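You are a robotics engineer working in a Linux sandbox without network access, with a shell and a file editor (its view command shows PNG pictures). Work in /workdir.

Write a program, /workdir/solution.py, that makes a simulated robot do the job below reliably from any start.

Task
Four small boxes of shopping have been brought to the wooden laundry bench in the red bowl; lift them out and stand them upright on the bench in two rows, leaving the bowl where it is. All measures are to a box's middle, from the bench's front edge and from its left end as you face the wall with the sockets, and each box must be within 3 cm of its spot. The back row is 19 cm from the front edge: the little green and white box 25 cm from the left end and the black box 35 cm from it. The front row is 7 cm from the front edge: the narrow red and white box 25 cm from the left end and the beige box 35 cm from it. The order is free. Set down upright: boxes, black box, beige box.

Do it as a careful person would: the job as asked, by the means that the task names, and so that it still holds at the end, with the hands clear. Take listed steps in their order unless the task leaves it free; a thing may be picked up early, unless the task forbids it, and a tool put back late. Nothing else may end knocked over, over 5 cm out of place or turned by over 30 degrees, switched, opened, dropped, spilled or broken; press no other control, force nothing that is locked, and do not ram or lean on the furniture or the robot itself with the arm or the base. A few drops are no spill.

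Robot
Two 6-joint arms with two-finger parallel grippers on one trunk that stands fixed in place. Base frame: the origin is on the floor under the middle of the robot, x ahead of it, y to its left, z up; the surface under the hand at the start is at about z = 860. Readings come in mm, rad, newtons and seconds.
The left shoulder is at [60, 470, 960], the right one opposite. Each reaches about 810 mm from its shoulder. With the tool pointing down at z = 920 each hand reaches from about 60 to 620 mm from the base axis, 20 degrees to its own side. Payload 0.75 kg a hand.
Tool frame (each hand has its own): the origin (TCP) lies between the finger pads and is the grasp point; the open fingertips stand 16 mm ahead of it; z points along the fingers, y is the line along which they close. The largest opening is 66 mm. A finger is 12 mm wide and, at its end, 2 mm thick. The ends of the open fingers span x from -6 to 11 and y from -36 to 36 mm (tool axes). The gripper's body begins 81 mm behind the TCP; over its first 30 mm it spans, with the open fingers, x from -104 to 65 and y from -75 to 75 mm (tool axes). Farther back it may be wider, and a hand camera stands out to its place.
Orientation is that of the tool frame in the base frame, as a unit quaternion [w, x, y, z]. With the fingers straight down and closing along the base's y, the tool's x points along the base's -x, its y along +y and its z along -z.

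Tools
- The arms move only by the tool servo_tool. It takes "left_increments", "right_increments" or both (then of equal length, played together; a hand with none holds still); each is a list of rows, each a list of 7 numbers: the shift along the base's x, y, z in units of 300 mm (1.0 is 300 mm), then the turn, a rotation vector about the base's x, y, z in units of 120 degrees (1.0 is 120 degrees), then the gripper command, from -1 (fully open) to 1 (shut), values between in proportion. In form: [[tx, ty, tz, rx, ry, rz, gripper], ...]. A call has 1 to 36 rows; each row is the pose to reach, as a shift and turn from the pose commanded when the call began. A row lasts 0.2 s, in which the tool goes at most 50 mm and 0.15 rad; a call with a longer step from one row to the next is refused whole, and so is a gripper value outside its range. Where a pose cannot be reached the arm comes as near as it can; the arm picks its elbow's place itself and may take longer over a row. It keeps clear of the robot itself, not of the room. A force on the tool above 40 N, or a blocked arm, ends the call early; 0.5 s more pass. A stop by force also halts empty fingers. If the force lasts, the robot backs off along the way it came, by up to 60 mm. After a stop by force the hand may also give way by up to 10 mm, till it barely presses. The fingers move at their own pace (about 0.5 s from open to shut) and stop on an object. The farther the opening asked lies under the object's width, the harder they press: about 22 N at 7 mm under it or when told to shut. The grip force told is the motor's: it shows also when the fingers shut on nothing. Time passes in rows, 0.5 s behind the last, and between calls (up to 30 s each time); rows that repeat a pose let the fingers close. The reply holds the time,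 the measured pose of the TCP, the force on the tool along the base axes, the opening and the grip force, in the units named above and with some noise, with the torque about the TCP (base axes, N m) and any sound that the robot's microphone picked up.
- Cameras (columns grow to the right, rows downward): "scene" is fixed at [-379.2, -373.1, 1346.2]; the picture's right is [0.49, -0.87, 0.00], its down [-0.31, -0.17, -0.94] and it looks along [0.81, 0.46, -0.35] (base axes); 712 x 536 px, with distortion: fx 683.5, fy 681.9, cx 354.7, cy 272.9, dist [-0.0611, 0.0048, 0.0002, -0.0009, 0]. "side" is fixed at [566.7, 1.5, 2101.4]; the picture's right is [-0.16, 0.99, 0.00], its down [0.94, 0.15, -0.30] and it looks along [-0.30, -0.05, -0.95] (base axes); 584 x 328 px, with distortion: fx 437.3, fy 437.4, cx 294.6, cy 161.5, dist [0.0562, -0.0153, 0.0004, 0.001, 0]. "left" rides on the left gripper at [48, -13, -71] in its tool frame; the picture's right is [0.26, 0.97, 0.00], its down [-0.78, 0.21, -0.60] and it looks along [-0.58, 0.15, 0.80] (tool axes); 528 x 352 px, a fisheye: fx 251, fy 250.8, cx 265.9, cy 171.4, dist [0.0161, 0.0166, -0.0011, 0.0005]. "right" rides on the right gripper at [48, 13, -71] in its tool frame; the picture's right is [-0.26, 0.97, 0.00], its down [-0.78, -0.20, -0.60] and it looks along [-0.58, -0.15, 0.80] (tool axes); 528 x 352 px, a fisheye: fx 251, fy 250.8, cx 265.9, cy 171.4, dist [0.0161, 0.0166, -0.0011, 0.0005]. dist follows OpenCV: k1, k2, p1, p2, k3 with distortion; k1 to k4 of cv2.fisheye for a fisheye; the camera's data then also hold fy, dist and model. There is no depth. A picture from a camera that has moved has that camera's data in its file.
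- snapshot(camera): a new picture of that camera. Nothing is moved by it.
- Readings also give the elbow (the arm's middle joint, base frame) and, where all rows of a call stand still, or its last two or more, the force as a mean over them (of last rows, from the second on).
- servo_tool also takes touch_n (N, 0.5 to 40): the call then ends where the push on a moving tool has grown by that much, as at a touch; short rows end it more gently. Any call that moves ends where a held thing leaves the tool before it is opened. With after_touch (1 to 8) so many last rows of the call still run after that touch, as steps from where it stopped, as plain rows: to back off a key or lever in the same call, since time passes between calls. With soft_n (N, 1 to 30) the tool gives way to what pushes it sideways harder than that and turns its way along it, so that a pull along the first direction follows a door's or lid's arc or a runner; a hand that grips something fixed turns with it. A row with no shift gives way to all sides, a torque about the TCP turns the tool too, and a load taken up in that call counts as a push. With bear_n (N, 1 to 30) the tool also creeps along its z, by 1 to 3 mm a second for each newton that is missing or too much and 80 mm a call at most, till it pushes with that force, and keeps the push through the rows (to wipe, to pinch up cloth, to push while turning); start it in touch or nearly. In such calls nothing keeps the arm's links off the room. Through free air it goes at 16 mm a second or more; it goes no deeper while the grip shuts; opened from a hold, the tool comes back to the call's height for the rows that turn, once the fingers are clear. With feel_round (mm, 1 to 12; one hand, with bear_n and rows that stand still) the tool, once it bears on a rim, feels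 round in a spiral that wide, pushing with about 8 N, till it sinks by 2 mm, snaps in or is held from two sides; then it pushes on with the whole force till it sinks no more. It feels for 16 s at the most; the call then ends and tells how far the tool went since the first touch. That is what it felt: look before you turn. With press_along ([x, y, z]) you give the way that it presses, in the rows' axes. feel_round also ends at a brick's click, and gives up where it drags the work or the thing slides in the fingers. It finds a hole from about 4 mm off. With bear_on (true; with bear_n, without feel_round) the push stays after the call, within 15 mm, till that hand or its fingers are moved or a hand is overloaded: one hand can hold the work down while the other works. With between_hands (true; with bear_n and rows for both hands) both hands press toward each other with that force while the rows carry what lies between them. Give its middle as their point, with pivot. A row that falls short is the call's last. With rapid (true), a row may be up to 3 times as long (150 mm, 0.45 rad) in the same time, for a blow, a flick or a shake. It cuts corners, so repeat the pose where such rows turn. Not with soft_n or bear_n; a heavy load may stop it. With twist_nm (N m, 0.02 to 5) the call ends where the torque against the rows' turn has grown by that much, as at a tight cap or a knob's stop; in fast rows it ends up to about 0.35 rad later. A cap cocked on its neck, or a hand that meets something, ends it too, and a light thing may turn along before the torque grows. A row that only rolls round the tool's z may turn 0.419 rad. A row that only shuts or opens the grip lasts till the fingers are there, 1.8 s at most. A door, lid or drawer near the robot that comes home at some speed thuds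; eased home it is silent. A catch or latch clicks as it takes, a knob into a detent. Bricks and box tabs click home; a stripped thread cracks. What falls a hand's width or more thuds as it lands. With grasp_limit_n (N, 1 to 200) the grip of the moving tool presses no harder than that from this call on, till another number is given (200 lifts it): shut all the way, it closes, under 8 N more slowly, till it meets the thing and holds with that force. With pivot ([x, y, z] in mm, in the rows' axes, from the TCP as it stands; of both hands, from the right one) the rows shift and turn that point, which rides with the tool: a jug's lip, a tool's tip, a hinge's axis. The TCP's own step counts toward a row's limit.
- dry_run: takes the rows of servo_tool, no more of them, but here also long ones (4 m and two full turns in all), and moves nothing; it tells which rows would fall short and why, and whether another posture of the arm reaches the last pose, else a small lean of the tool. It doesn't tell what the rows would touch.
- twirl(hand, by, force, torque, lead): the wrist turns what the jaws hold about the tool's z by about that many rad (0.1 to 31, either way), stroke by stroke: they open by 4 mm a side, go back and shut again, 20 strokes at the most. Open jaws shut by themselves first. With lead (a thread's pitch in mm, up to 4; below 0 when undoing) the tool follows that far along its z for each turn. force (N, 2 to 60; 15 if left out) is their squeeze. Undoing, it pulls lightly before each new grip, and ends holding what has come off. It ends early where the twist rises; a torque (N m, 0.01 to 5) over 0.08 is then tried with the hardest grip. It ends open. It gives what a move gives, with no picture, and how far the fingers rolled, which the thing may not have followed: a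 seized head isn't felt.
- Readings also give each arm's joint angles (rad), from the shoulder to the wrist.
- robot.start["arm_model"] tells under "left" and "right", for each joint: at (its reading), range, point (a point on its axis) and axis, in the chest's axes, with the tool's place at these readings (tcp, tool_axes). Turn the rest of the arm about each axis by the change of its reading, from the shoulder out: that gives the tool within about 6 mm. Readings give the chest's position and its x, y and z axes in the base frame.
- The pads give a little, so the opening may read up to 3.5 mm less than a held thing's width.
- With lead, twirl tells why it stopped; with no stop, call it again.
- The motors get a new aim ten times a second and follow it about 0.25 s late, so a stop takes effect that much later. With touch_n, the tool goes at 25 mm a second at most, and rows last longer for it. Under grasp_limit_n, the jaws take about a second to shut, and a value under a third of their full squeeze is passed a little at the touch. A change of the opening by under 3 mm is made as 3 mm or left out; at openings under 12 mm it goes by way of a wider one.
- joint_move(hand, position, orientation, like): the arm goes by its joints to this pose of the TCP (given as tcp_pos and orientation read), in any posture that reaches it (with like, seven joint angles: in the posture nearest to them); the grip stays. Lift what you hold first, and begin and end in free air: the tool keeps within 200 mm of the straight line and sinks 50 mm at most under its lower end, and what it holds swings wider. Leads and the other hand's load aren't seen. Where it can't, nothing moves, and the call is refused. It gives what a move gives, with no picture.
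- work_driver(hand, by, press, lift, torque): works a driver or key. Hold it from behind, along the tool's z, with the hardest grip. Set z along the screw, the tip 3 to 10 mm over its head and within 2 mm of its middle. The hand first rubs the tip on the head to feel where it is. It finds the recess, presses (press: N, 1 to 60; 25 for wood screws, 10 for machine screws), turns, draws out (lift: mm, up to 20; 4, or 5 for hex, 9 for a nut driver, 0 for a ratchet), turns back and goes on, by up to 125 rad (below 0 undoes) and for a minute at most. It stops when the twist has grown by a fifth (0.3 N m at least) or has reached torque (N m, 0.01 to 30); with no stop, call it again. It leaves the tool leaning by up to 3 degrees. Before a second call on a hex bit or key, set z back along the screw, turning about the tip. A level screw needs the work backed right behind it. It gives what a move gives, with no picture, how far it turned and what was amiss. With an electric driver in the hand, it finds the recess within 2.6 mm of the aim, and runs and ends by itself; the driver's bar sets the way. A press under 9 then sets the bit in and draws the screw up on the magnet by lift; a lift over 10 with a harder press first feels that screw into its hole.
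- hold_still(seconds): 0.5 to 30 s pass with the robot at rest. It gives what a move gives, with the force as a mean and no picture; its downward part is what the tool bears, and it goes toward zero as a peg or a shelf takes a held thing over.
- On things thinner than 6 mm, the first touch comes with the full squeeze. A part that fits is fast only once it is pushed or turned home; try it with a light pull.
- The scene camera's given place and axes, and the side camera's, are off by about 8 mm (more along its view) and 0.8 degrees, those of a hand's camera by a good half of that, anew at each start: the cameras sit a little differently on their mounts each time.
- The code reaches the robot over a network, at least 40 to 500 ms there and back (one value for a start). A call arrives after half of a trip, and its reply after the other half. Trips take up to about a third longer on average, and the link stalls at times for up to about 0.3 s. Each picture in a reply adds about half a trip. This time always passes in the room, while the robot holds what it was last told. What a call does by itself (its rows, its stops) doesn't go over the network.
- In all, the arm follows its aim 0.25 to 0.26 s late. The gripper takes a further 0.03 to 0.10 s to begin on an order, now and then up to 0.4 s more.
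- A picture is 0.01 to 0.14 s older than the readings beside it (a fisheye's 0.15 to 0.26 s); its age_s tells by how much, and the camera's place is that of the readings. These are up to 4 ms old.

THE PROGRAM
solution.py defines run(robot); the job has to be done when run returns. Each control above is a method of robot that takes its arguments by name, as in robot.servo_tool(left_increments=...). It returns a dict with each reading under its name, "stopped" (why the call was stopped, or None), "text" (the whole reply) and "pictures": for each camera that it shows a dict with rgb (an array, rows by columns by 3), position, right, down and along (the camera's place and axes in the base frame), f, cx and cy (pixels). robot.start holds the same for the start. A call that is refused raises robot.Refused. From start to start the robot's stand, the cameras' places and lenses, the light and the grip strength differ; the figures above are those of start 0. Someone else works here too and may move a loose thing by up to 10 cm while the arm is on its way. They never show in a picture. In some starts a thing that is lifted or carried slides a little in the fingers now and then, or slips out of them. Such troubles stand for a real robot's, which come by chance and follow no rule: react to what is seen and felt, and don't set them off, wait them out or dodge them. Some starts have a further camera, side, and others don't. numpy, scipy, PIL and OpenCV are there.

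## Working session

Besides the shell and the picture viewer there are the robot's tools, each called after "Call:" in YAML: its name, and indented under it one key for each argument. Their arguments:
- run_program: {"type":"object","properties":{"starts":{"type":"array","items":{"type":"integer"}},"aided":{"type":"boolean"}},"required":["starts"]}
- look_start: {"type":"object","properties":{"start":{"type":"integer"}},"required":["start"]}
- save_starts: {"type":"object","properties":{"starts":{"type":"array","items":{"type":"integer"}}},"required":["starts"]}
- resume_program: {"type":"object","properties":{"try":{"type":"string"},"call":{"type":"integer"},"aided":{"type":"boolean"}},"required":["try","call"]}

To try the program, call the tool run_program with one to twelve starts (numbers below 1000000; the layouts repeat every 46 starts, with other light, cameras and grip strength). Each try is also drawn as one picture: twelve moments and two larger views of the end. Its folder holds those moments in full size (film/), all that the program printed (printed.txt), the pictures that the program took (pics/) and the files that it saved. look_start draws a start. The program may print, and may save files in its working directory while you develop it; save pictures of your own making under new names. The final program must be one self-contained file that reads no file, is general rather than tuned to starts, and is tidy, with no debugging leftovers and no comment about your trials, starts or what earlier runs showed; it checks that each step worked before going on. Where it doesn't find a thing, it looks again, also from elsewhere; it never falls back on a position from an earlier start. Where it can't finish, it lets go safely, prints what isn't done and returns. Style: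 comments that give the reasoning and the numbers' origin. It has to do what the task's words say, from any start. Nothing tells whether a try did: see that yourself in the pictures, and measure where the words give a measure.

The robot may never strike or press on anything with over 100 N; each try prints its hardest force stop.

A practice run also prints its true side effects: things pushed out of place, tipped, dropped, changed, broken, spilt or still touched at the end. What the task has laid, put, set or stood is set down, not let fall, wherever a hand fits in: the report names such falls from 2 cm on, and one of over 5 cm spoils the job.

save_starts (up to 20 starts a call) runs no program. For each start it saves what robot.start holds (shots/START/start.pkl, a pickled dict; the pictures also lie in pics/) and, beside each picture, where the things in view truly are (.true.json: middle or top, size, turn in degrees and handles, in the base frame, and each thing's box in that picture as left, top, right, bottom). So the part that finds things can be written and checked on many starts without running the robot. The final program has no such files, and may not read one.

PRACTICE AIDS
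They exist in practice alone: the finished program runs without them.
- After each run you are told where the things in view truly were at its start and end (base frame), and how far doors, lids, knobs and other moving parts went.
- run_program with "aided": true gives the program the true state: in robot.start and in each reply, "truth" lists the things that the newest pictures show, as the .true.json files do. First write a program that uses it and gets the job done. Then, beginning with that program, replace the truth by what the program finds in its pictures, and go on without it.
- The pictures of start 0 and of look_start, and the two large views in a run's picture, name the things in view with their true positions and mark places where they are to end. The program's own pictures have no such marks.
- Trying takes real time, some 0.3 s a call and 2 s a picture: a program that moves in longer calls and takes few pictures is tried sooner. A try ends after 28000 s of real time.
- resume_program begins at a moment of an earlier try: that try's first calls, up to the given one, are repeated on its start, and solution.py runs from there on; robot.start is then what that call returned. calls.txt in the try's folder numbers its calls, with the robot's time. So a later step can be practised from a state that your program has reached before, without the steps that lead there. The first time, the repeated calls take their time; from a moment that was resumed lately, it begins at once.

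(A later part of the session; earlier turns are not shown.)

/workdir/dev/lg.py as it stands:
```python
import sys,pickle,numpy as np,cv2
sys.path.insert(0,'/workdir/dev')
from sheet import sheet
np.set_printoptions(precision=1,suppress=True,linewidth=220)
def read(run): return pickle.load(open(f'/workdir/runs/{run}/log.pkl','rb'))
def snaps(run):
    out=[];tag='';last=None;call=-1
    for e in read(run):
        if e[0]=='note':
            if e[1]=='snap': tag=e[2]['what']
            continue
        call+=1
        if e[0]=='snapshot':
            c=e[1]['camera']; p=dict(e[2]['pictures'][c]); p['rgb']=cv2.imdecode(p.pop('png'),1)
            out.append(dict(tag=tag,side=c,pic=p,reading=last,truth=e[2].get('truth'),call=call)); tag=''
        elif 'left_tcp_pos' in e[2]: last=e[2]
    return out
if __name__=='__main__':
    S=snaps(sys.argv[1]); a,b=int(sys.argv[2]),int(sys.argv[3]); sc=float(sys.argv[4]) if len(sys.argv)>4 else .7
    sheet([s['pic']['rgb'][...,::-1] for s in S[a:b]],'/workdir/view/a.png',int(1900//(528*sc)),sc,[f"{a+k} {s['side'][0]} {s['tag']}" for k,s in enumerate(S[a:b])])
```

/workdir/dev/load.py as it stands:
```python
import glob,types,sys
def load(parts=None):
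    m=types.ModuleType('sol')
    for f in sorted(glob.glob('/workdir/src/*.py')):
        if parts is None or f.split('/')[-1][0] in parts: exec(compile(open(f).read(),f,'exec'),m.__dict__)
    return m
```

```bash
cd /workdir && cat src/f_belief.py
```

```text
# ---------------------------------------------------------------- knowing where things are

# The spreads of an arm's errors.  Its pose is reckoned from the motors, so the true one
# differs by an offset in each joint (largest at the wrist), by the place of the arm's
# foot, by the seat of the hand, and by a part that changes with posture and load.
ARM_SPREAD = np.r_[np.radians([0.7, 1.5, 2, 3, 3, 3]), [3.5] * 3, [2] * 3, [0.018] * 3,
                   [1.5] * 3, [0.011] * 3]
PASSING = slice(15, 21)
MOVED = 130.0                        # someone may move a thing by up to 10 cm
PLANAR = np.eye(6)[[0, 1, 5]]        # the twists of a thing that stays on its support


class Hand:
    """Where an arm's tool and camera truly are, given where they are read."""

    def __init__(self, side, start):
        self.side, self.linkage = side, Linkage(side, start)
        self.errors = np.zeros(len(ARM_SPREAD))
        self.looked_from = read_tool(start, side)
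        picture = Picture(start["pictures"][side])
        self.read_mount = inverse(self.looked_from) @ picture.read_pose
        # The camera sits some millimetres off its given place; its view of the fingers tells how.
        fingers = finger_outline(start[side + "_width"])
        fit = Fit(3, Overlay(picture, fingers, 1, lambda u: inverse(self.read_mount) @ pose(4 * u)))
        self.mount = inverse(fit.frame) if fit.quality > 0.5 else self.read_mount

    def error_twists(self, read):
        """The tool's twist for a unit of each error, one to a column."""
        in_hand = np.kron(np.eye(2), read[:3, :3])
        return np.hstack([self.linkage.joint_twists(read), np.eye(6, 3), in_hand, in_hand])

    def riding_twists(self, read, frame):
        """The same for a frame that rides with the tool."""
        twists = self.error_twists(read)
        twists[:3] += np.cross(twists[3:].T, frame[:3, 3] - read[:3, 3]).T
        return twists

    def true(self, read):
        return displaced(read, self.error_twists(read) @ self.errors)

    def read(self, true):
        """The reading at which the tool is truly at the given pose."""
        read = true
        for _ in range(2):
            read = displaced(true, -self.error_twists(read) @ self.errors)
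        return read


def read_tool(reading, side):
    w, x, y, z = reading[side + "_orientation"]
    return pose(reading[side + "_tcp_pos"], Rotation.from_quat([x, y, z, w]).as_matrix())


def distinct(frames, count, gap):
    """The first so many frames that lie over gap from each earlier one."""
    for _ in range(count):
        if len(frames):
            yield frames[0]
            frames = frames[apart(frames, frames[0], 30) > gap]


class View:
    """A picture, with the hand that took it and the best guess at its camera's true pose."""

    def __init__(self, hand, data, opening):
        self.hand, self.picture = hand, Picture(data)
        self.read = self.picture.read_pose @ inverse(hand.read_mount)
        mask_fingers(self.picture, inverse(hand.mount), opening)
        self.update()

    def update(self):
        self.camera = self.hand.true(self.read) @ self.hand.mount
        self.eye, self.to_camera = self.camera[:3, 3], inverse(self.camera)

    def outline(self, world, thing, frames):
        """The thing's outline, and which points of it show when it is at each frame."""
        outline = thing.outline(carry(inverse(frames), self.eye[None]).reshape(-1, 3).mean(axis=0))
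        shown = outline.facing(self.to_camera @ frames)
        return outline, shown * world.in_sight(self.eye, carry(frames, outline.points), thing)

    def label_contrast(self, world, box):
        """About 1 where the label shows the box's z to point to its top, -1 if to its foot."""
        level, hue = BANDS[box.name]
        across, height = grid(np.linspace(-0.3, 0.3, 7), (level, -level)).T
        contrast = 0.0
        for x, y in ((1, 0), (-1, 0), (0, 1), (0, -1)):
            points = carry(box.frame, np.c_[x / 2 + y * across, y / 2 + x * across, height] * box.size)
            sight = self.eye - points.mean(axis=0)
            if sight @ box.frame[:3, :2] @ [x, y] > 0.25 * np.linalg.norm(sight):
                pixels = self.picture.project(carry(self.to_camera, points))
                shows = sample(self.picture.free, pixels) * world.in_sight(self.eye, points, box)
                band, mirrored = (sample(self.picture.log, pixels) @ hue).reshape(-1, 2).T
                contrast += np.mean((band - mirrored) * shows.reshape(-1, 2).min(axis=1))
        return contrast


def likeliest(world, views, thing, guesses):
    """The few distinct guesses that have the thing's colour and lie best on edges."""
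    patch, colours = thing.colours(guesses[0])
    if thing.frame is not None:
        guesses = guesses[apart(guesses, thing.frame) < MOVED]
    likeness = [view.picture.likeness(carry(view.to_camera @ guesses, patch), colours) for view in views]
    guesses = guesses[np.max(likeness, axis=0) > 0.7]
    merit = np.zeros(len(guesses))
    for view, first in itertools.product(views, range(0, len(guesses), 1000)):
        some = guesses[first:first + 1000]
        outline, shown = view.outline(world, thing, some)
        merit[first:first + 1000] += support(view.picture, outline, view.to_camera @ some, shown, 4)
    return distinct(guesses[np.argsort(-merit)], 4, 18)


class Belief:
    """A Kalman filter over the arms' errors and the place and yaw of each thing."""

    def __init__(self, world, hands):
        self.world, self.hands = world, hands
        ends = np.cumsum([0] + [len(ARM_SPREAD)] * len(hands) + [3] * len(world.things))
        self.slots = {owner: np.arange(a, b)
                      for owner, a, b in zip([*hands, *world.things], ends, ends[1:])}
        self.cover = np.eye(ends[-1])
        for hand in hands:
            # The errors turn the tool by degrees, yet shift it by only some 5 mm.
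            cover, shift = np.diag(ARM_SPREAD ** 2), hand.error_twists(hand.looked_from)[:3]
            gain = cover @ shift.T @ inverse(shift @ cover @ shift.T + 7 ** 2 * np.eye(3))
            self.cover[np.ix_(self.slots[hand], self.slots[hand])] = cover - gain @ shift @ cover

    def tied(self, thing, frame, hand, read, spread):
        """The covariance once the thing is known only from this hand, to so many mm."""
        cover, its, own = self.cover.copy(), self.slots[thing], self.slots[hand]
        link = PLANAR @ hand.riding_twists(read, frame)
        cover[its] = link @ cover[own]
        cover[:, its] = cover[:, own] @ link.T
        cover[its, its] += np.square([spread, spread, spread / 50])
        return cover

    def put(self, box, frame, hand, read):
        """The hand has left or found the box at this frame, give or take a few mm."""
        box.frame, box.doubted, self.cover = frame, False, self.tied(box, frame, hand, read, 4)

    def age(self, view):
        """The passing part of an arm's error is forgotten over a move of some 150 mm."""
        hand, slot = view.hand, self.slots[view.hand][PASSING]
        kept = np.exp(-(apart(view.read, hand.looked_from, 200) + 10) / 150)
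        hand.errors[PASSING] *= kept
        self.cover[slot] *= kept
        self.cover[:, slot] *= kept
        self.cover[slot, slot] += (1 - kept ** 2) * ARM_SPREAD[PASSING] ** 2
        hand.looked_from = view.read

    def take_in(self, view, searching):
        """Learn from a view, and search it for any wanted things; returns what it shows plainly."""
        self.age(view)
        view.update()
        seen = []
        for thing in self.world.things:
            sighting = None
            if thing in searching and thing.wanted():
                sighting = self.search(view, thing)
            elif not thing.wanted():
                sighting = Sighting(self, view, thing, thing.frame, self.cover)
                thing.doubted = sighting.refuted()
            if sighting and sighting.good():
                self.adopt(sighting)
                view.update()
                seen += [thing] * sighting.plain()
        return seen

    def search(self, view, thing):
        """The best sighting of the thing anywhere, if there is a sure one."""
        sightings = [Sighting(self, view, thing, guess, self.tied(thing, guess, view.hand, view.read, 8))
                     for guess in likeliest(self.world, [view], thing, thing.guesses(self.world))]
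        return max((sighting for sighting in sightings if sighting.sure()),
                   key=lambda sighting: sighting.fit.merit(), default=None)

    def recover(self, views, box):
        """Find a box that may have fallen over.  That takes views from several sides."""
        best, least = None, 18           # what chance edges gather stays under this merit
        for attitude in (*UPRIGHT, *LYING[:2]):
            # Left free to lean on something, an outline also fits print better: that counts less.
            for guess, (spread, worth) in itertools.product(
                    likeliest(self.world, views, box, box.guesses(self.world, attitude)),
                    (((5, 5, 0, 0, 0, 0.12), 1), ((6, 6, 5, 0.15, 0.15, 0.12), 0.7))):
                fit = Fit(6, *(Overlay(view.picture, *view.outline(self.world, box, guess),
                                       lambda u, eye=view.to_camera: eye @ displaced(guess, u * spread))
                               for view in views))
                if fit.quality > 0.5 and worth * fit.merit(0.35) > least:
                    best, least = displaced(guess, fit.deviations * spread), worth * fit.merit(0.35)
        if best is not None:
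            self.put(box, best, views[-1].hand, views[-1].read)
            # Only a plain label shows that a box stands on its head.
            if sum(view.label_contrast(self.world, box) for view in views) < -0.6 * best[2, 2]:
                box.frame = best @ np.diag([1, -1, -1, 1])

    def adopt(self, sighting):
        sighting.thing.frame, sighting.thing.doubted = sighting.guess, False
        change = sighting.ways @ sighting.fit.deviations
        self.cover = sighting.cover - sighting.ways @ (np.eye(6) - sighting.fit.cover) @ sighting.ways.T
        for hand in self.hands:
            hand.errors += change[self.slots[hand]]
        for thing in self.world.things:
            if thing.frame is not None:
                thing.frame = displaced(thing.frame, change[self.slots[thing]] @ PLANAR)


class Sighting:
    """A thing's outline fitted to a view, starting from a guess at its frame."""

    def __init__(self, belief, view, thing, guess, cover):
        self.thing, self.guess, self.cover = thing, guess, cover
        hand, own, its = view.hand, belief.slots[view.hand], belief.slots[thing]
        twists = hand.error_twists(view.read)
        # How each unknown moves the thing in the camera's eye; from that, the six
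        # independent ways in which the belief may be off and have it show here.
        effect = np.zeros((6, len(cover)))
        effect[:, own], effect[:, its] = -hand.riding_twists(view.read, guess), PLANAR.T
        self.ways = cover @ effect.T @ inverse(np.linalg.cholesky(effect @ cover @ effect.T)).T

        def frames_at(deviations):
            change = deviations @ self.ways.T
            tools = displaced(view.read, (hand.errors + change[..., own]) @ twists.T)
            return inverse(tools @ hand.mount) @ displaced(guess, change[..., its] @ PLANAR)

        self.fit = Fit(6, Overlay(view.picture, *view.outline(belief.world, thing, guess), frames_at))
        patch, colours = thing.colours(guess)
        self.likeness = view.picture.likeness(carry(self.fit.frame, patch), colours)
        # A top that is seen nearly edge-on shows only gloss, or what lies behind it.
        sight = view.eye - carry(guess, patch).mean(axis=0)
        if sight[2] < 0.25 * np.linalg.norm(sight):
            self.likeness = 0.5

    # A true outline mostly gathers a quality of 0.6 to 0.85, a false one 0.5 at most.

    def good(self):
        """Enough to learn from, where the thing is expected."""
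        least = 0.45 if self.likeness > 0.3 else 0.6         # gloss may hide the colour
        return (self.fit.points >= 10 and self.fit.quality > least
                and np.linalg.norm(self.fit.deviations) < 5.5)

    def plain(self):
        """Enough to confirm that the thing stands where it is expected."""
        return bool(self.good() and self.fit.points >= 16 and self.fit.quality > 0.5)

    def sure(self):
        """Enough to find the thing where it was not expected."""
        return self.good() and self.fit.points >= 20 and self.fit.quality > 0.56 and self.likeness > 0.75

    def refuted(self):
        """The thing ought to show, and does not."""
        return self.fit.points >= self.thing.telling and self.fit.quality < 0.33


def seen_in_hand(picture, mount, box, held, down):
    """A held box's frame in the tool's, from a picture; down is in the tool's frame too."""
    to_camera = inverse(mount)

    def fitted(guess):
        # Between the pads it is free only along x and z, and about y.
        spread = np.array([3, 0.7, 4, 0.015, 0.06, 0.015])
        return Fit(6, Overlay(picture, box.edges, box.edges.facing(to_camera @ guess),
                              lambda u: to_camera @ displaced(np.eye(4), u * spread) @ guess))

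    best, par = fitted(held), 0.45       # so near the camera, chance edges are strong as well
    if best.quality < 0.62:
        # It may have swung and sunk to anywhere that leaves some of it between the pads:
        # the best of a coarse grid of such poses are each tried again on a fine one.
        guesses = held[None]
        for shifts, swings, blur in ((range(-44, 45, 4), range(-54, 55, 6), 5),
                                     ((-2, 0, 2), (-3, 0, 3), 2)):
            steps = grid(shifts, [0], shifts, [0], np.radians(swings), [0])
            guesses = displaced(guesses[:300, None], steps).reshape(-1, 4, 4)
            pads = carry(inverse(guesses), np.array([[0, 0, 6.0]]))[:, 0]
            guesses = guesses[(rounded_distance(pads, box.size / 2) < 5)
                              & ((guesses - held)[:, :3, 3] @ down > -5)]
            frames = to_camera @ guesses
            merit = support(picture, box.edges, frames, box.edges.facing(frames), blur, par)
            guesses = guesses[np.argsort(-merit)]
        rival = max(map(fitted, distinct(guesses, 5, 10)), key=lambda fit: fit.merit(par))
        if rival.merit(par) > max(best.merit(par), 0) + 3:
            best = rival
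    return mount @ best.frame if best.points >= 12 and best.quality > par else held
```

```bash
cd /workdir && cat src/g_motion.py src/h_job.py
```

```text
# ---------------------------------------------------------------- moving

GRIP_N = 12              # holds these light boxes with a wide margin, and dents no carton


class Stopped(Exception):
    """A step did not go as it should; the argument says how."""


class Blocked(Stopped):
    """The robot stopped a move for the force that it read."""


class Arm(Hand):
    """Moves one arm; its methods take true poses of the tool."""

    def __init__(self, robot, side):
        super().__init__(side, robot.start)
        self.robot, self.reading = robot, robot.start
        self.command = self.measured()
        self.opening = OPEN

    def measured(self):
        return read_tool(self.reading, self.side)

    def tool(self):
        return self.true(self.measured())

    def width(self):
        return self.reading[self.side + "_width"]

    def view(self):
        data = self.robot.snapshot(camera=self.side)["pictures"][self.side]
        return View(self, data, self.width())

    def play(self, commands, step, rest=2):
        """Send the commands, at most step mm to a row, and rest there so many rows."""
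        # The straighter the arm, the larger the force that its friction and haste read as.
        slack = self.linkage.reach - np.linalg.norm(self.linkage.stretch(np.array(commands)), axis=1)
        rows = between([self.command, *commands], min(step, 15 + slack.min() / 4), 0.12)[1:]
        rows = np.concatenate([rows, np.repeat(rows[-1:], rest, axis=0)])
        for part in np.array_split(rows, len(rows) // 36 + 1):
            # The servo's units are 300 mm and 120 degrees; its gripper runs from 1 (shut) to -1.
            twists = twist_to(part, self.command) / np.repeat([300, np.radians(120)], 3)
            increments = np.c_[twists, np.full(len(part), 1 - 2 * self.opening / OPEN)]
            self.reading = self.robot.servo_tool(
                **{self.side + "_increments": increments.tolist()}, grasp_limit_n=GRIP_N)
            self.command = part[-1]
            if self.reading["stopped"] or "out of reach" in self.reading["text"]:
                # After either, the robot counts the next rows from where the tool has got to.
                self.command = self.measured()
                if "left the tool" in (self.reading["stopped"] or ""):
                    raise Stopped(f"a box slipped out of the {self.side} hand")
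                if self.reading["stopped"]:
                    raise Blocked(f"the {self.side} arm was {self.reading['stopped']}")
                return

    def follow(self, path, step=20):
        """Go along a path; the lead that the command has over the soft arm fades out."""
        for tries_left in (2, 1, 0):
            lead = twist_to(self.command, self.measured())
            fading = np.maximum(1 - np.arange(1, len(path) + 1)[:, None] / min(len(path), 5), 0)
            reads = displaced(np.array([self.read(tool) for tool in path]), fading * lead)
            try:
                return self.play(self.linkage.leant_in(reads, spare=5), step)
            except Blocked:
                # Friction alone can read as the 40 N that stop a move: try the rest slowly.
                if not tries_left:
                    raise
                path, step = path[np.argmin(apart(path, self.tool(), 100)):], 7

    def step_to(self, tool):
        """Make a short move from where the tool is read, which makes up for sag and friction."""
        miss = twist_to(self.read(tool), self.measured())
        command = displaced(self.command, miss)
        # Sag and friction take up to 25 mm and 4 degrees; a longer lead would press on something.
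        lead = twist_to(command, self.read(tool))
        for part, most in ((lead[:3], 32), (lead[3:], 0.11)):
            part *= min(1, most / np.linalg.norm(part))
        self.play([self.linkage.leant_in(displaced(self.read(tool), lead), spare=5)], 10)

    def grip(self, opening):
        """Open or shut the fingers; under a force limit they take about a second."""
        self.opening = opening
        self.play([self.command], 10, rest=6)

    def travel(self, tool):
        """Take the empty hand up to the travelling height, across, and down to the pose."""
        for _ in range(2):
            here = self.tool()
            ends = [raised(end, max(TRAVEL_Z - end[2, 3], 0)) for end in (here, tool)]
            path = self.linkage.leant_in(between([here, *ends, tool], 30, 0.11))
            if not self.linkage.reaches(path[1:]).all():
                # The short way round would take the wrist past a stop: go by its middle.
                middle = (ends[0][:3, 3] + ends[1][:3, 3]) / 2
                dx, dy, _ = middle - self.linkage.shoulder
                ends.insert(1, pose(middle, hand_axes(np.arctan2(dy, dx), 0.2)))
                path = self.linkage.leant_in(between([here, *ends, tool], 30, 0.11))
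            self.follow(path[1:], 40)
            if apart(self.tool(), tool) < 30:
                return
        raise Stopped(f"the {self.side} hand did not get to where it was sent")

    def withdraw(self, distance):
        """Draw the open hand back along its fingers."""
        here = self.tool()
        self.follow(self.linkage.leant_in(between([here, backed(here, distance)]))[1:])


def viewpoint(target, distance, yaw, slant):
    """The tool's pose from which its camera sees target at this slant from the vertical."""
    # The camera rides at (48, -71) in the tool's x and z.  A sight line 18 degrees off the
    # fingers' direction passes midway between their tips and the picture's upper edge.
    off = np.radians(18)
    axes = hand_axes(np.radians(yaw), np.radians(slant) - off)
    sight = np.array([-np.sin(off), 0, np.cos(off)])
    return pose(np.asarray(target) - axes @ (np.array([48, 0, -71]) + distance * sight), axes)


# ---------------------------------------------------------------- doing the job

ON_SPOT = 13.0           # of the 30 mm allowed, the rest is left for errors of measurement
NEAR = 52.0              # backed off this far, the fingertips are still clear of a box's top


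class Job:
    def __init__(self, robot):
        self.world = World()
        self.left, self.right = self.arms = [Arm(robot, side) for side in ("left", "right")]
        self.belief = Belief(self.world, self.arms)

    # ---- looking

    def look(self, arm):
        return self.belief.take_in(arm.view(), searching=())

    def view_of(self, arm, target, distance, yaw, slant=0):
        """A view of a place from as near that slant as the arm manages; None if from none."""
        for tried in sorted((4, 12, 20, 30, 40), key=lambda other: abs(other - slant)):
            tool = viewpoint(target, distance, yaw, tried)
            if arm.linkage.reaches(tool[None])[0] and self.has_room(arm, tool):
                self.make_way_for(arm)
                arm.travel(tool)
                return arm.view()
        return None

    def look_at(self, arm, target, distance, yaw, searching=()):
        """Look at a place from steeply above; returns what is seen."""
        view = self.view_of(arm, target, distance, yaw)
        return self.belief.take_in(view, searching) if view else []

    def has_room(self, arm, tool):
        if self.world.bowl.wanted() or self.world.bench.wanted():
            # The way down is known to be free only over the bare end of the bench.
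            return tool[2, 3] > RIM_Z + 40 or arm is self.left
        return arm.linkage.room(self.world, tool[None], arm.opening)[0] > AMPLE_ROOM

    def make_way_for(self, arm):
        """The other hand waits high up before its own shoulder, clear of the work."""
        other = self.left if arm is self.right else self.right
        x, y, _ = other.linkage.shoulder
        rest = pose((x + 250, 0.9 * y, TRAVEL_Z + 40), hand_axes(0, 0.1))
        if apart(other.tool(), rest) > 50:
            other.travel(rest)

    def find_bench(self):
        bench = self.world.bench
        for y, yaw in itertools.product((260, 380, 140, 500), (0, -50)):
            if bench not in self.look_at(self.left, (290, y, BENCH_Z), 340, yaw, [bench]):
                continue
            # From other heights and sides a tilt of the hand can be told from a shift.
            inside = carry(bench.frame, np.array([[75.0, -75, 0]]))[0]
            if sum(bench in self.look_at(self.left, inside, distance, turned)
                   for distance, turned in ((200, -75), (200, 30), (320, -40))) >= 2:
                return
            bench.frame = None
        raise Stopped("the bench's corner was not found")

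    def find_bowl(self):
        bowl = self.world.bowl
        for y, yaw in itertools.product((-200, -340, -60), (0, 50)):
            if bowl not in self.look_at(self.right, (350, y, RIM_Z - 50), 290, yaw, [bowl]):
                continue
            middle = bowl.frame[:3, 3] + [0, 0, 100]
            if sum(bowl in self.look_at(self.right, middle, distance, turned, self.world.boxes)
                   for distance, turned in ((280, 0), (250, 50), (250, 90))) >= 2:
                return
            for thing in (bowl, *self.world.boxes):
                thing.frame = None
        raise Stopped("the bowl was not found")

    def survey(self, place):
        """Look at a place from above and, for the labels, aslant; search it for wanted boxes."""
        arm, inward = (self.left, -1) if place[1] > 0 else (self.right, 1)
        views = []
        for yaw, slant in ((-30, 30), (20, 4), (80, 30), (50, 20), (-5, 20), (110, 12)):
            if len(views) < 3 and (view := self.view_of(arm, place, 260, inward * yaw, slant)):
                self.belief.take_in(view, searching=())
                views.append(view)
        for box in self.world.boxes:
            if box.wanted() and len(views) > 1:
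                self.belief.recover(views, box)

    def find_boxes(self):
        """Look for the boxes that are wanted: where they last were, then everywhere."""
        for box in self.world.known_boxes():
            if box.doubted:
                self.survey(box.frame[:3, 3])
            if box.doubted:
                box.frame = None
        rows = carry(self.world.bench.frame, grid([130], (-300, -420, -150), [40]))
        for place in (self.world.bowl.frame[:3, 3] + [0, 0, 60], *rows):
            if any(box.wanted() for box in self.world.boxes):
                self.survey(place)

    # ---- handling

    def on_spot(self, box):
        return (not box.wanted() and box.upright()
                and apart(box.frame, self.world.spots(box)[0]) < ON_SPOT)

    def check_way(self, arm, box, transfer, must_see):
        """Look on the way to a box, and stop if it or what is round it has been moved."""
        if box not in self.look(arm) and must_see:
            box.doubted = True
        for thing in self.world.things:
            if thing.doubted and thing.frame is not None:
                raise Stopped(f"{thing} is not where it was")
        if whole_room(self.world, box, box.frame, transfer) < LEAST_ROOM - 3:
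            raise Stopped(f"there is too little room at {box}")

    def reach_for(self, arm, box, transfer):
        """Bring the open fingers round the box, looking again at each stage."""
        arm.opening = transfer.opening
        arm.travel(way_out(arm.linkage, box.frame @ transfer.grip)[-1])
        self.check_way(arm, box, transfer, must_see=False)
        hover = arm.linkage.leant_in(backed(box.frame @ transfer.grip, BACK_OFF))
        arm.follow(between([arm.tool(), hover])[1:])
        self.check_way(arm, box, transfer, must_see=True)
        for distance in (64, NEAR):
            arm.step_to(backed(box.frame @ transfer.grip, distance))
        for _ in range(5):
            self.check_way(arm, box, transfer, must_see=True)
            aim = backed(box.frame @ transfer.grip, NEAR)
            miss = twist_to(arm.tool(), aim).reshape(2, 3) @ aim[:3, :3]
            # The narrowest play is 8 mm a side; a twist about the fingers uses it up too.
            if abs(miss[0, 1]) + 15 * abs(miss[1, 2]) < 3.5 and abs(miss[0, 0]) < 7:
                break
            arm.step_to(aim)
        else:
            raise Stopped(f"the fingers did not line up with {box}")
        for distance in (36, 18, 0, 0):
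            if apart(arm.tool(), box.frame @ transfer.grip) > 6:
                arm.step_to(backed(box.frame @ transfer.grip, distance))
        self.look(arm)
        if box.doubted or apart(arm.tool(), box.frame @ transfer.grip) > 12:
            raise Stopped(f"the fingers did not get round {box}")

    def pinch(self, arm, box):
        """Shut the fingers on the box; returns its frame in the tool's."""
        held = inverse(arm.tool()) @ box.frame
        box.doubted = True           # till it is seen to stand again
        arm.grip(0)
        # The pads centre the box between them and square it to their faces.
        held = squared(held, [0, 1, 0])
        held[1, 3] = 0
        self.check_hold(arm, box, held)
        return held

    def check_hold(self, arm, box, held):
        # The pads give a little, so the opening reads up to 3.5 mm under the box's width.
        if not -6 < arm.width() - np.abs(held[1, :3]) @ box.size < 4:
            raise Stopped(f"{box} is not in the fingers")

    def look_at_load(self, arm, box, held):
        """The box's frame in the tool's, as it is now: it may have slid or swung."""
        self.check_hold(arm, box, held)
        return seen_in_hand(arm.view().picture, arm.mount, box, held, -arm.tool()[2, :3])

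    def carry_to(self, arm, box, held, place):
        """Lift the box and take it to just over the place; returns how it is held, and the place."""
        for leg in range(5):
            path, _ = way_across(self.world, arm.linkage, box, inverse(held), arm.tool() @ held, place)
            if path is None:
                raise Blocked(f"there is no way on with {box}")
            # The first leg ends at the top of the lift, the others 28 mm over the place.
            heights = (path @ held)[:, 2, 3]
            high = np.flatnonzero(heights > min(heights.max() - 3, place[2, 3] + 28))
            arm.follow(path[1:(high[-1] if leg else np.argmax(heights > heights.max() - 3)) + 1])
            before, held = held, self.look_at_load(arm, box, held)
            frame = arm.tool() @ held
            rest = self.world.settled(box, frame)
            if apart(held, before) > 16 and apart(frame, rest, 50) < 12:
                return held, rest        # it has slid down till it rests: grip it anew
            if apart(held, before, 70) > 16:
                place = plan_landing(self.world, arm.linkage, box, inverse(held), frame, place)
            elif leg:
                break
        return held, place

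    def set_down(self, arm, box, held, place):
        """Set the held box down at the place, let go and draw back."""
        over, fallen = (arm.tool() @ held)[2, 3] - place[2, 3], not box.upright()
        # The last step goes a little too deep, so that the box is not let fall.
        for height in (22, 12, 4, -3, -3, -3):
            with contextlib.suppress(Blocked):       # by the bench, or by friction alone
                arm.step_to(raised(place, min(height, max(over, 4))) @ inverse(held))
            frame = arm.tool() @ held
            if height < 0 and frame[2, 3] - place[2, 3] < 5:
                break
        self.check_hold(arm, box, held)
        arm.grip(min(OPEN, arm.width() + 28))
        self.belief.put(box, self.world.settled(box, frame), arm, arm.measured())
        arm.withdraw(BACK_OFF)
        # A box that had fallen is looked over once more, to be sure of its top end.
        box.doubted = box not in self.look(arm) or fallen

    def deliver(self, arm, box, held, goal):
        """Set the held box down at its goal; failing that where it came from, or right below."""
        for place in (goal, box.frame):
            try:
                held, place = self.carry_to(arm, box, held, place)
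                break
            except Blocked as reason:
                print(f"Turning back with {box}: {reason}.")
                held = self.look_at_load(arm, box, held)
                place = self.world.settled(box, arm.tool() @ held)
        self.set_down(arm, box, held, place)

    def move(self, box, transfer):
        arm = self.left if transfer.linkage is self.left.linkage else self.right
        # The bench's place gets surer with every look, and the box's goal goes with it.
        goal = inverse(self.world.bench.frame) @ transfer.place
        self.make_way_for(arm)
        try:
            self.reach_for(arm, box, transfer)
            held = self.pinch(arm, box)
            self.deliver(arm, box, held, self.world.bench.frame @ goal)
        except Stopped as reason:
            print(f"Trying again: {reason}.")
            if arm.opening == 0:
                # What has slipped out lies somewhere under the hand.
                box.frame = self.world.settled(box, pose(arm.tool()[:3, 3], box.frame[:3, :3]))
            arm.grip(transfer.opening)
            if self.world.room(arm.tool()[None, :3, 3])[0] < 45:
                arm.withdraw(BACK_OFF)

    def check_rows(self):
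        """See each box, together with the bench's edges, from two sides or more."""
        middle = carry(self.world.bench.frame, np.array([[130.0, -290, 70]]))[0]
        seen = []
        for yaw in (-90, -30, 20):
            if not set(self.world.boxes) <= set(seen) or yaw < 0:
                seen += self.look_at(self.left, middle, 280, yaw)
        for box in self.world.boxes:
            box.doubted |= box not in seen

    def next_move(self):
        """A box that is not on its spot and a safe transfer for it; fallen boxes come first."""
        linkages = [arm.linkage for arm in self.arms]
        for box in sorted(self.world.known_boxes(), key=Box.upright):
            transfer = None if self.on_spot(box) else plan(self.world, linkages, box)
            if transfer:
                return box, transfer
        return None

    def work(self):
        self.find_bench()
        second_looks = 2
        # Four boxes take up to eight transfers; twice as many again allow for mishaps.
        for _ in range(24):
            if self.world.bowl.wanted():
                self.find_bowl()
            self.find_boxes()
            if all(self.on_spot(box) for box in self.world.boxes):
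                self.check_rows()
                if all(self.on_spot(box) for box in self.world.boxes):
                    return
            elif move := self.next_move():
                self.move(*move)
            elif second_looks:
                second_looks -= 1
                for box in self.world.boxes:
                    box.doubted = not self.on_spot(box)
            else:
                raise Stopped("what is left was not found, or has no safe grip")
        raise Stopped("too many tries")


def run(robot):
    job = Job(robot)
    try:
        job.work()
    except (Stopped, robot.Refused) as reason:
        left_over = [box.name for box in job.world.boxes if not job.on_spot(box)]
        print(f"Not done ({reason}); boxes not on their spots: {', '.join(left_over)}.")
    else:
        print("All four boxes stand on their spots.")
```

```bash
cd /workdir && ls dev runs && cat dev/plantest.py && cat dev/logger.py && cat dev/dropper.py && cat dev/handtest.py
```

```text
dev:
aided1.py
benchbias.py
benchfit.py
build.sh
calls.py
cam.py
colours.pkl
colours.py
dist.py
dropper.py
edgeview.py
errfit.py
faces.py
fingerfit.py
forces.py
handtest.py
kin.py
lg.py
load.py
logger.py
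lyingplan.py
mounts.pkl
ordertest.py
overlay.py
plandiag.py
plantest.py
rectest.py
replay.py
replay0.py
sheet.py
show.py
showlog.py
sidecol.py
slides.py
sub.py
tips.py
topview.py
tri.py
true_005_start1.pkl
true_005_start2.pkl
true_005_start3.pkl
truecam.py

runs:
003_start0
004_start1
005_start1
005_start2
005_start3
006_start30
007_start30
008_start31
008_start32
008_start33
008_start34
008_start35
008_start36
009_start37
009_start38
009_start39
009_start40
009_start41
009_start42
009_start43
009_start44
010_start45
010_start46
010_start47
010_start48
import sys,pickle,time
sys.path.insert(0,'/workdir/dev')
from load import *
import numpy as np
S=load('abcde')
np.set_printoptions(precision=0,suppress=True,linewidth=200)
st=pickle.load(open('shots/0/start.pkl','rb'))
L=[S.Linkage(h,st) for h in('left','right')]
def desc(T):
    y=T[:3,1]; yaw=np.degrees(np.arctan2(-y[0],y[1])); lean=np.degrees(np.arcsin(-T[2,0]))
    return f'{T[:3,3]} yaw {yaw:.0f} lean {lean:.0f}'
for d in (0,50,100):
    w=S.World(); w.bench.frame=S.pose((201,330+d,860)); w.bowl.frame=S.pose((360,-250+d,860)); B={b.name:b for b in w.boxes}
    for n,(x,y) in dict(red=(315,-160),green=(405,-160),black=(405,-250),beige=(315,-250)).items():
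        b=B[n]; b.frame=S.pose((x,y+d,864+b.size[2]/2))
    print('d',d)
    for n in sys.argv[1].split(','):
        b=B[n]
        for k in range(3):
            t=time.time(); tr=S.plan(w,L,b)
            if tr is None: print('  ',n,'NONE'); b.frame=w.spots(b)[0]; break
            print('  ',n,tr.linkage.side,'room %.1f'%S.whole_room(w,b,b.frame,tr),desc(b.frame@tr.grip),'->',desc(tr.place@tr.grip),'op',tr.opening,'%.1fs'%(time.time()-t))
            b.frame=tr.place
            if np.linalg.norm(b.frame[:3,3]-w.spots(b)[0][:3,3])<1: break


# ---- development logging
import pickle as _pickle, traceback as _tb, sys as _sys
_LOG=[]
def NOTE(tag,**k): _LOG.append(('note',tag,k))
def _slim(r):
    r=dict(r); r['pictures']={c:{**{k:v for k,v in p.items() if k!='rgb'},'png':cv2.imencode('.png',p['rgb'])[1]} for c,p in r.get('pictures',{}).items()}
    return r
class _Rec:
    def __init__(s,robot): s._r=robot; s.start=robot.start; s.Refused=robot.Refused; _LOG.append(('start',{},_slim(robot.start)))
    def __getattr__(s,n):
        f=getattr(s._r,n)
        def g(**k):
            r=f(**k); _LOG.append((n,k,_slim(r))); return r
        return g
_SIGHT=[]
def _wrap(cls,name,before=None,after=None):
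    f=getattr(cls,name)
    def g(*a,**k):
        who=_sys._getframe(1).f_code.co_name
        if before: before(who,*a,**k)
        r=f(*a,**k)
        if after: after(who,r,*a,**k)
        return r
    setattr(cls,name,g)
def _stack():
    f=_sys._getframe(2); o=[]
    while f:
        if f.f_code.co_name not in('g','<genexpr>','look','look_at','view_of','_stack'): o.append(f.f_code.co_name)
        if f.f_code.co_name in('move','work'): break
        f=f.f_back
    return '<'.join(o[:2])
_wrap(Sighting,'__init__',after=lambda who,r,s,*a:_SIGHT.append((s.thing.name,int(s.fit.points),float(s.fit.quality),float(s.likeness),float(np.linalg.norm(s.fit.deviations)),who in('search','<listcomp>'),bool(s.good()))))
def _looked(who,r,job,view,*a,**k):
    arm=view.hand
    NOTE('look',where=_stack(),side=arm.side,seen=[t.name for t in r],sight=list(_SIGHT),frames={t.name:t.frame for t in job.world.things},doubted=[t.name for t in job.world.things if t.doubted and t.frame is not None],tool=arm.tool(),mount=arm.mount,camera=arm.true(arm.looked_from)@arm.mount,errors=arm.errors.copy()); _SIGHT.clear()
_wrap(Belief,'take_in',after=_looked)
_wrap(Belief,'recover',before=lambda who,B,views,box:NOTE('search',box=box.name,frames={t.name:t.frame for t in B.world.things},cameras=[v.camera for v in views],widths=[v.hand.width() for v in views],mount=views[0].hand.mount),after=lambda who,r,B,views,box:NOTE('recover',box=box.name,frame=None if box.wanted() else box.frame,votes=[] if box.wanted() else [v.label_contrast(B.world,box) for v in views]))
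_wrap(Arm,'step_to',after=lambda who,r,arm,T:NOTE('step',where=who,side=arm.side,miss=twist_to(arm.tool(),T),local=(twist_to(arm.tool(),T).reshape(2,3)@T[:3,:3]).ravel(),lead=twist_to(arm.command,arm.measured())))
_wrap(Job,'move',before=lambda who,job,box,tr:NOTE('transfer',box=box.name,side=tr.linkage.side,room=whole_room(job.world,box,box.frame,tr),take=box.frame@tr.grip,put=tr.place@tr.grip))
_wrap(Job,'look_at_load',after=lambda who,r,job,arm,box,held,*a:NOTE('hand',box=box.name,side=arm.side,before=held,after=r,tool=arm.tool(),mount=arm.mount,width=arm.width()))
_wrap(Stopped,'__init__',after=lambda who,r,s,*a:NOTE('stopped',why=str(a),where=who))
_run=run
def run(robot):
    try: _run(_Rec(robot))
    except Exception: print(_tb.format_exc())
    finally: _pickle.dump(_LOG,open('log.pkl','wb'))


# ---- development: let boxes go on the way, to practise the recovery
_rng=np.random.default_rng(); _play=Arm.play; _DROPS=[0]
def _drop_play(self,commands,step,rest=2):
    if self.opening==0 and len(commands)>6 and _DROPS[0]<MAXDROPS and _rng.random()<DROPP:
        rows=between([self.command,*commands],20,0.12)[1:36]; k=int(_rng.integers(1,len(rows))); part=rows[:k+2]
        if part[k-1][2,3]>MINZ:
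            _DROPS[0]+=1
            tw=twist_to(part,self.command)/np.repeat([300,np.radians(120)],3); g=np.ones(len(part)); g[k-1:]=1-2*min(OPEN,self.width()+8)/OPEN
            self.reading=self.robot.servo_tool(**{self.side+'_increments':np.c_[tw,g].tolist()},grasp_limit_n=GRIP_N); self.command=part[-1]
            raise Stopped(f'test drop at {part[k-1][:3,3].round()}')
    return _play(self,commands,step,rest)
Arm.play=_drop_play
MAXDROPS,DROPP,MINZ=4,0.45,1020
import sys,time
sys.path.insert(0,'/workdir/dev')
from load import *
from lg import *
S=load('abcdef')
NAMES={'black':'black dye box','red':'laces box','green':'floss box','beige':'plasters box'}
K=np.array([1,1,1,57.3,57.3,57.3])
rng=np.random.default_rng(0)
Q=[];ims=[];bad=0;n=0
for run in sys.argv[2:]:
    L=read(run); last=None; snap=-1
    for i,e in enumerate(L[:-1]):
        if e[0]=='servo_tool': last=e[2]
        if e[0]=='snapshot': snap+=1
        if e[0]=='snapshot' and L[i+1][:2]==('note','hand'):
            k=L[i+1][2]
            p=dict(list(e[2]['pictures'].values())[0]); p['rgb']=cv2.imdecode(p['png'],1); P=S.Picture(p); S.mask_fingers(P,S.inverse(k['mount']),last[k['side']+'_width'])
            b=S.Box(k['box']); held=k['before']
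            if sys.argv[1]=='p':   # pretend that the box has swung
                if (run,snap)==('008_start31',52): held=prev
                prev=k['after']=S.seen_in_hand(P,k['mount'],b,held,-k['tool'][2,:3])
                held=S.displaced(k['after'],np.r_[k['tool'][2,:3]*rng.uniform(0,20)+[rng.uniform(-6,6),0,0],0,rng.uniform(-.7,.7),0]*[1,0,1,1,1,1])
            t=time.time(); new=S.seen_in_hand(P,k['mount'],b,held,-k['tool'][2,:3]); t=time.time()-t
            tr={x['name']:x for x in e[2].get('truth') or []}.get(NAMES[k['box']])
            d=S.twist_to(new,k['after'])*K; n+=1
            f=k['tool']@new
            if np.abs(d).max()>(5 if sys.argv[1]=='p' else 3):
                bad+=1
                print(run,snap,k['box'],'diff',d.round(),'tilt %.0f'%np.degrees(np.arccos(min(1,abs(f[2,2])))),(f[:3,3]-tr['centre']).round() if tr else '',tr['tilt'] if tr else '','%.1fs'%t)
                im=(255*(p['rgb'][...,::-1]/255.)**.7).astype(np.uint8).copy(); F=S.inverse(k['mount'])@new
                for x in P.trace(F,b.edges)[0][b.edges.facing(F)>.1]: cv2.circle(im,(int(x[0]*16),int(x[1]*16)),24,(0,255,255),-1,cv2.LINE_AA,4)
                ims.append(im)
print(bad,'of',n,np.percentile(Q,[0,5,25,50,95],axis=0).T*[[1],[100]] if Q else '')
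if ims: sheet(ims[:15],'/workdir/view/a.png',5,.7,list(range(len(ims))))
```

```bash
cd /workdir && cat dev/show.py dev/calls.py dev/slides.py dev/lyingplan.py dev/rectest.py
```

```text
import sys
sys.path.insert(0,'/workdir/dev')
from load import *
from lg import *
S=load('abcde')
NAMES={'black':'black dye box','red':'laces box','green':'floss box','beige':'plasters box'}
def desc(T):
    y=T[:3,1]; yaw=np.degrees(np.arctan2(-y[0],y[1])); lean=np.degrees(np.arcsin(np.clip(-T[2,0],-1,1)))
    return f'{T[:3,3].round()} y{yaw:.0f} l{lean:.0f}'
K=np.array([1,1,1,57.3,57.3,57.3])
def lines(run):
    truth={};snap=-1;call=-1;t=0
    for e in read(run):
        if e[0]!='note':
            call+=1; t=e[2].get('time',t)
            if e[0]=='snapshot': snap+=1
            fresh={x['name']:x for x in e[2].get('truth') or []}; truth.update(fresh)
            if e[2].get('stopped') or 'out of reach' in e[2].get('text',''): yield 'x',f"   !! call {call} {(e[2].get('stopped') or 'out of reach')[:90]} "
            if 'heard' in e[2].get('text','') or 'sound' in e[2].get('text',''): yield 'x',f"   !! call {call} "+str([l for l in e[2]['text'].split('\n') if 'sound' in l or 'heard' in l])
            continue
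        k=e[2]
        if e[1]=='look':
            o=''
            for n in k['seen']:
                f=k['frames'][n]
                if f is None: continue
                o+=f" {n}{(f[:2,3]-truth[NAMES[n]]['centre'][:2]).round()}" if n in NAMES and NAMES[n] in truth else f" {n}{f[:2,3].round()}"
            bad=' '.join(f"{'S' if x[5] else '?'}{x[0]}:{x[1]},q{x[2]:.2f},l{x[3]:.1f},d{x[4]:.0f}" for x in k['sight'] if (not x[6] and x[1]>20 and not x[5]) or (x[5] and x[6] and 'find' not in k['where']))
            yield 'L' if k.get('doubted') else 'l',f"  #{snap} {k['side'][0]} {k['where']}:{o} {bad} {k.get('doubted') or ''}"
        if e[1]=='step': yield 's',f"      step {k['where']} miss {(k['local']*K).round(1)} dz {k['miss'][2]:.1f} lead {(k['lead']*K).round()}"
        if e[1]=='transfer': yield 't',f"[{call}] t={t:.0f} {k['box']} {k['side']} room {k['room']:.0f} {desc(k['take'])} -> {desc(k['put'])}"
        if e[1]=='hand':
            tr=truth.get(NAMES[k['box']]) if NAMES[k['box']] in fresh else None; f=k['tool']@k['after']
            yield 'H' if S.apart(k['after'],k['before'],70)>7 or (tr and (np.linalg.norm(f[:3,3]-tr['centre'])>10 or tr['tilt']>10)) else 'h',f"  #{snap} hand w{k['width']} change {(S.twist_to(k['after'],k['before'])*K).round(1)} tilt {np.degrees(np.arccos(min(1,abs(f[2,2])))):.0f}"+(f" err {(f[:3,3]-tr['centre']).round()} truetilt {tr['tilt']}" if tr else '')
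        if e[1]=='recover':
            f=k['frame']; tr=truth.get(NAMES[k['box']])
            yield 'r',f"      recover {k['box']} true {tr and tr['centre']} tilt {tr and tr['tilt']} high {tr and np.diff(tr['foot_top_z'])} "+('NOT FOUND' if f is None else f"err {(f[:3,3]-tr['centre']).round() if tr else ''} up {f[2,:3].round(1)} votes {np.round(k['votes'],2).tolist()}")
        if e[1]=='stopped': yield 'x',f"   ** [{call}] {k['why']}"
    yield 'x',f'end t={t:.0f} calls {call} pictures {snap+1}'
def pics(run,ids,scale=.9,out='a'):
    L=read(run); ims=[];snap=-1; w=S.World(); 
    for i,e in enumerate(L):
        if e[0]=='snapshot':
            snap+=1
            if snap not in ids: continue
            p=dict(list(e[2]['pictures'].values())[0]); p['rgb']=cv2.imdecode(p['png'],1); P=S.Picture(p)
            im=(255*(p['rgb'][...,::-1]/255.)**.7).astype(np.uint8).copy()
            n=L[i+1] if i+1<len(L) else ('',)
            def draw(o,F,c):
                for x in P.trace(F,o)[0][o.facing(F)>.1]: cv2.circle(im,(int(x[0]*16),int(x[1]*16)),16,c,-1,cv2.LINE_AA,4)
            if n[0]=='note' and n[1]=='look':
                k=n[2]
                for t in w.things:
                    f=k['frames'][t.name]
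                    if f is not None: draw(t.outline((S.inverse(f)@k['camera'])[:3,3]),S.inverse(k['camera'])@f,(0,255,0) if t.name in k['seen'] else (255,0,255))
            if n[0]=='note' and n[1]=='hand': k=n[2]; draw(S.Box(k['box']).edges,S.inverse(k['mount'])@k['after'],(0,255,255))
            ims.append((im,snap))
    sheet([i for i,k in ims],f'/workdir/view/{out}.png',int(1910//(528*scale)),scale,[k for i,k in ims])
if __name__=='__main__':
    if sys.argv[2]=='p':
        ids=[]
        for a in sys.argv[3].split(','): ids+=list(range(int(a.split('-')[0]),int(a.split('-')[-1])+1))
        pics(sys.argv[1],ids,float(sys.argv[4]) if len(sys.argv)>4 else .9)
    else:
        for kind,l in lines(sys.argv[1]):
            if kind in sys.argv[2] or kind.lower() in sys.argv[2]: print(l)
import sys
sys.path.insert(0,'/workdir/dev')
from lg import *
a,b=int(sys.argv[2]),int(sys.argv[3]); call=-1
for e in read(sys.argv[1]):
    if e[0]=='note': continue
    call+=1
    if not a<=call<=b: continue
    r=e[2]
    if e[0]=='snapshot': print(call,'snap',[(t['name'][:6],t['centre'],t['yaw'],t['tilt']) for t in r.get('truth') or [] if 'box' in t['name']]); continue
    h=[k for k in e[1] if 'incr' in k][0]; s=h.split('_')[0]; rows=np.array(e[1][h])
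    print(call,s[0],'t',r['time'],'rows',len(rows),(rows[-1,:3]*300).round(),'g%.2f'%rows[-1,6],r[s+'_tcp_pos'],'w',r[s+'_width'],'gf',r[s+'_grasp_force'],'F',r[s+'_wrist_force'],r['stopped'] or '',[l for l in r['text'].split('\n') if not l.startswith(('left_','right_','time','chest'))])
import sys
sys.path.insert(0,'/workdir/dev')
from load import *
from lg import *
S=load('a')
NAMES={'black':'black dye box','red':'laces box','green':'floss box','beige':'plasters box'}
for run in sys.argv[1:]:
    L=read(run); n=0
    for i,e in enumerate(L):
        if e[:2]==('note','transfer'): tr=e[2]; n+=1
        if e[0]=='servo_tool':
            last=e[2]
            if 'left the tool' in (last['stopped'] or ''): print(run,n,tr['box'],tr['side'],'OUT; tool z',last[tr['side']+'_tcp_pos'],'take z',tr['take'][2,3].round())
        if e[:2]==('note','hand') and S.apart(e[2]['after'],e[2]['before'])>6:
            t={x['name']:x for x in L[i-1][2].get('truth') or []}.get(NAMES[tr['box']])
            print(run,n,tr['box'],tr['side'],'slide %.0f'%S.apart(e[2]['after'],e[2]['before']),'bottom over bench',t and t['centre'][2]-860-S.SIZES[tr['box']][2]/2,'take z',tr['take'][2,3].round())
import sys,pickle,time
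sys.path.insert(0,'/workdir/dev')
from load import *
import numpy as np
S=load('abcde')
np.set_printoptions(precision=0,suppress=True,linewidth=200)
st=pickle.load(open('shots/0/start.pkl','rb'))
L=[S.Linkage(h,st) for h in('left','right')]
def desc(T):
    y=T[:3,1]; yaw=np.degrees(np.arctan2(-y[0],y[1])); lean=np.degrees(np.arcsin(-T[2,0]))
    return f'{T[:3,3]} y{yaw:.0f} l{lean:.0f}'
rng=np.random.default_rng(int(sys.argv[1])); names=['black','red','green','beige']
for trial in range(int(sys.argv[2])):
    d=rng.choice([0,50,100]); k=rng.integers(4)
    w=S.World(); w.bench.frame=S.pose((201,330+d,860)); w.bowl.frame=S.pose((360,-250+d,860)); B={b.name:b for b in w.boxes}
    for n,(x,y) in dict(red=(315,-160),green=(405,-160),black=(405,-250),beige=(315,-250)).items():
        b=B[n]; b.frame=S.pose((x,y+d,864+b.size[2]/2)) if names.index(n)>k else w.spots(b)[0]
    b=B[names[k]]
    while True:
        att=[*S.LYING,S.turn([np.pi,0,0])][rng.choice(5,p=[.23,.23,.23,.23,.08])]
        if b.name in('black','beige') and abs(att[2,0])>.5: continue
        b.frame=w.settled(b,S.pose((rng.uniform(240,450),rng.uniform(-300,200)+d,0),S.yawed(rng.uniform(-4,4))@att))
        if w.box_room(b,b.frame[None])[0]>0 and not 45<w.bowl.offset(b.frame[None,:3,3])[0]<80: break
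    o=f"d{d} {b.name} at {b.frame[:3,3]} up{b.frame[2,:3]} top {np.degrees(np.arctan2(b.frame[1,2],b.frame[0,2])):.0f} {'bowl' if w.bowl.offset(b.frame[None,:3,3])[0]<50 else 'bench'} gap {w.box_room(b,b.frame[None])[0]:.0f}:"
    for j in range(4):
        t=time.time(); tr=S.plan(w,L,b)
        if tr is None: o+=' NONE'; break
        o+=f" | {tr.linkage.side[0]} r{S.whole_room(w,b,b.frame,tr):.0f} {desc(b.frame@tr.grip)[-10:]}>{desc(tr.place@tr.grip)} {time.time()-t:.0f}s"
        b.frame=tr.place
        if b.upright(): break
    print(o,flush=True)
"""Joint search on logged triples of views: rectest.py RUN:a,b,c:box[:n] ...  (n = leave the true place out)"""
import sys,time
sys.path.insert(0,'/workdir/dev')
from load import *
from lg import *
S=load('abcdef')
NAMES={'black':'black dye box','red':'laces box','green':'floss box','beige':'plasters box'}
FITS=[]
f0=S.Fit.__init__
def f1(s,*a): f0(s,*a); FITS.append(s)
S.Fit.__init__=f1
def looks(run):
    L=read(run); out={}; snap=-1; truth={}; last=L[0][2]
    for i,e in enumerate(L[:-1]):
        if e[0]=='servo_tool': last=e[2]
        if e[0]!='note': truth.update({x['name']:x for x in e[2].get('truth') or []})
        if e[0]=='snapshot':
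            snap+=1
            if L[i+1][:2]==('note','look'): out[snap]=(list(e[2]['pictures'].values())[0],L[i+1][2],dict(truth),last)
    st=dict(L[0][2]); st['pictures']={c:{**p,'rgb':cv2.imdecode(p['png'],1)} for c,p in st['pictures'].items()}
    return out,{s:S.Hand(s,st) for s in('left','right')}
def test(run,ids,name,neg=False,cache={}):
    if run not in cache: cache.clear(); cache[run]=looks(run)
    lk,H=cache[run]; w=S.World(); B=S.Belief(w,list(H.values())); views=[]
    for t in w.things: t.frame=lk[ids[-1]][1]['frames'][t.name]
    for i in ids:
        p,k,truth,last=lk[i]; v=S.View(H[k['side']],{**p,'rgb':cv2.imdecode(p['png'],1)},last[k['side']+'_width'])
        v.camera=w.bowl.frame@S.inverse(k['frames']['bowl'])@k['camera'] if i<8 else k['camera']; v.eye,v.to_camera=v.camera[:3,3],S.inverse(v.camera); views.append(v)
    box=[b for b in w.boxes if b.name==name][0]; tr=truth[NAMES[name]]; box.frame=None if neg else S.pose(np.add(tr['centre'],[30,20,0])); box.doubted=True
    if neg:
        g0=box.guesses; box.guesses=lambda *a:(lambda g:g[np.linalg.norm(g[:,:3,3]-tr['centre'],axis=1)>90])(g0(*a))
    FITS.clear(); t0=time.time(); B.recover(views,box)
    top=sorted(FITS,key=lambda f:-f.merit(.35)); o=''; shown=[]
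    for f in top:
        F=views[0].camera@f.frame
        if any(np.linalg.norm(F[:3,3]-G[:3,3])<6 for G in shown) or len(shown)>1: continue
        shown.append(F); o+=f" [n{f.points:.0f} q{f.quality:.2f} m{f.merit(.35):.0f} e{np.linalg.norm(F[:3,3]-tr['centre']):.0f} up{F[2,:3].round(2).tolist()} r{S.apart(F,w.settled(box,F),50):.0f}]"
    print(run,ids,name,'NEG' if neg else f"tilt {tr['tilt']}",'not found' if box.wanted() else 'FOUND votes '+str([round(float(v.label_contrast(w,box)),1) for v in views])+f' up {box.frame[2,2]:.1f}',o,'%.0fs'%(time.time()-t0),flush=True)
    return views,w,box,[views[0].camera@f.frame for f in top]
if __name__=='__main__':
    for a in sys.argv[1:]:
        run,ids,names,*neg=a.split(':')
        for n in names.split(','): test(run,[int(x) for x in ids.split(',')],n,bool(neg))
```

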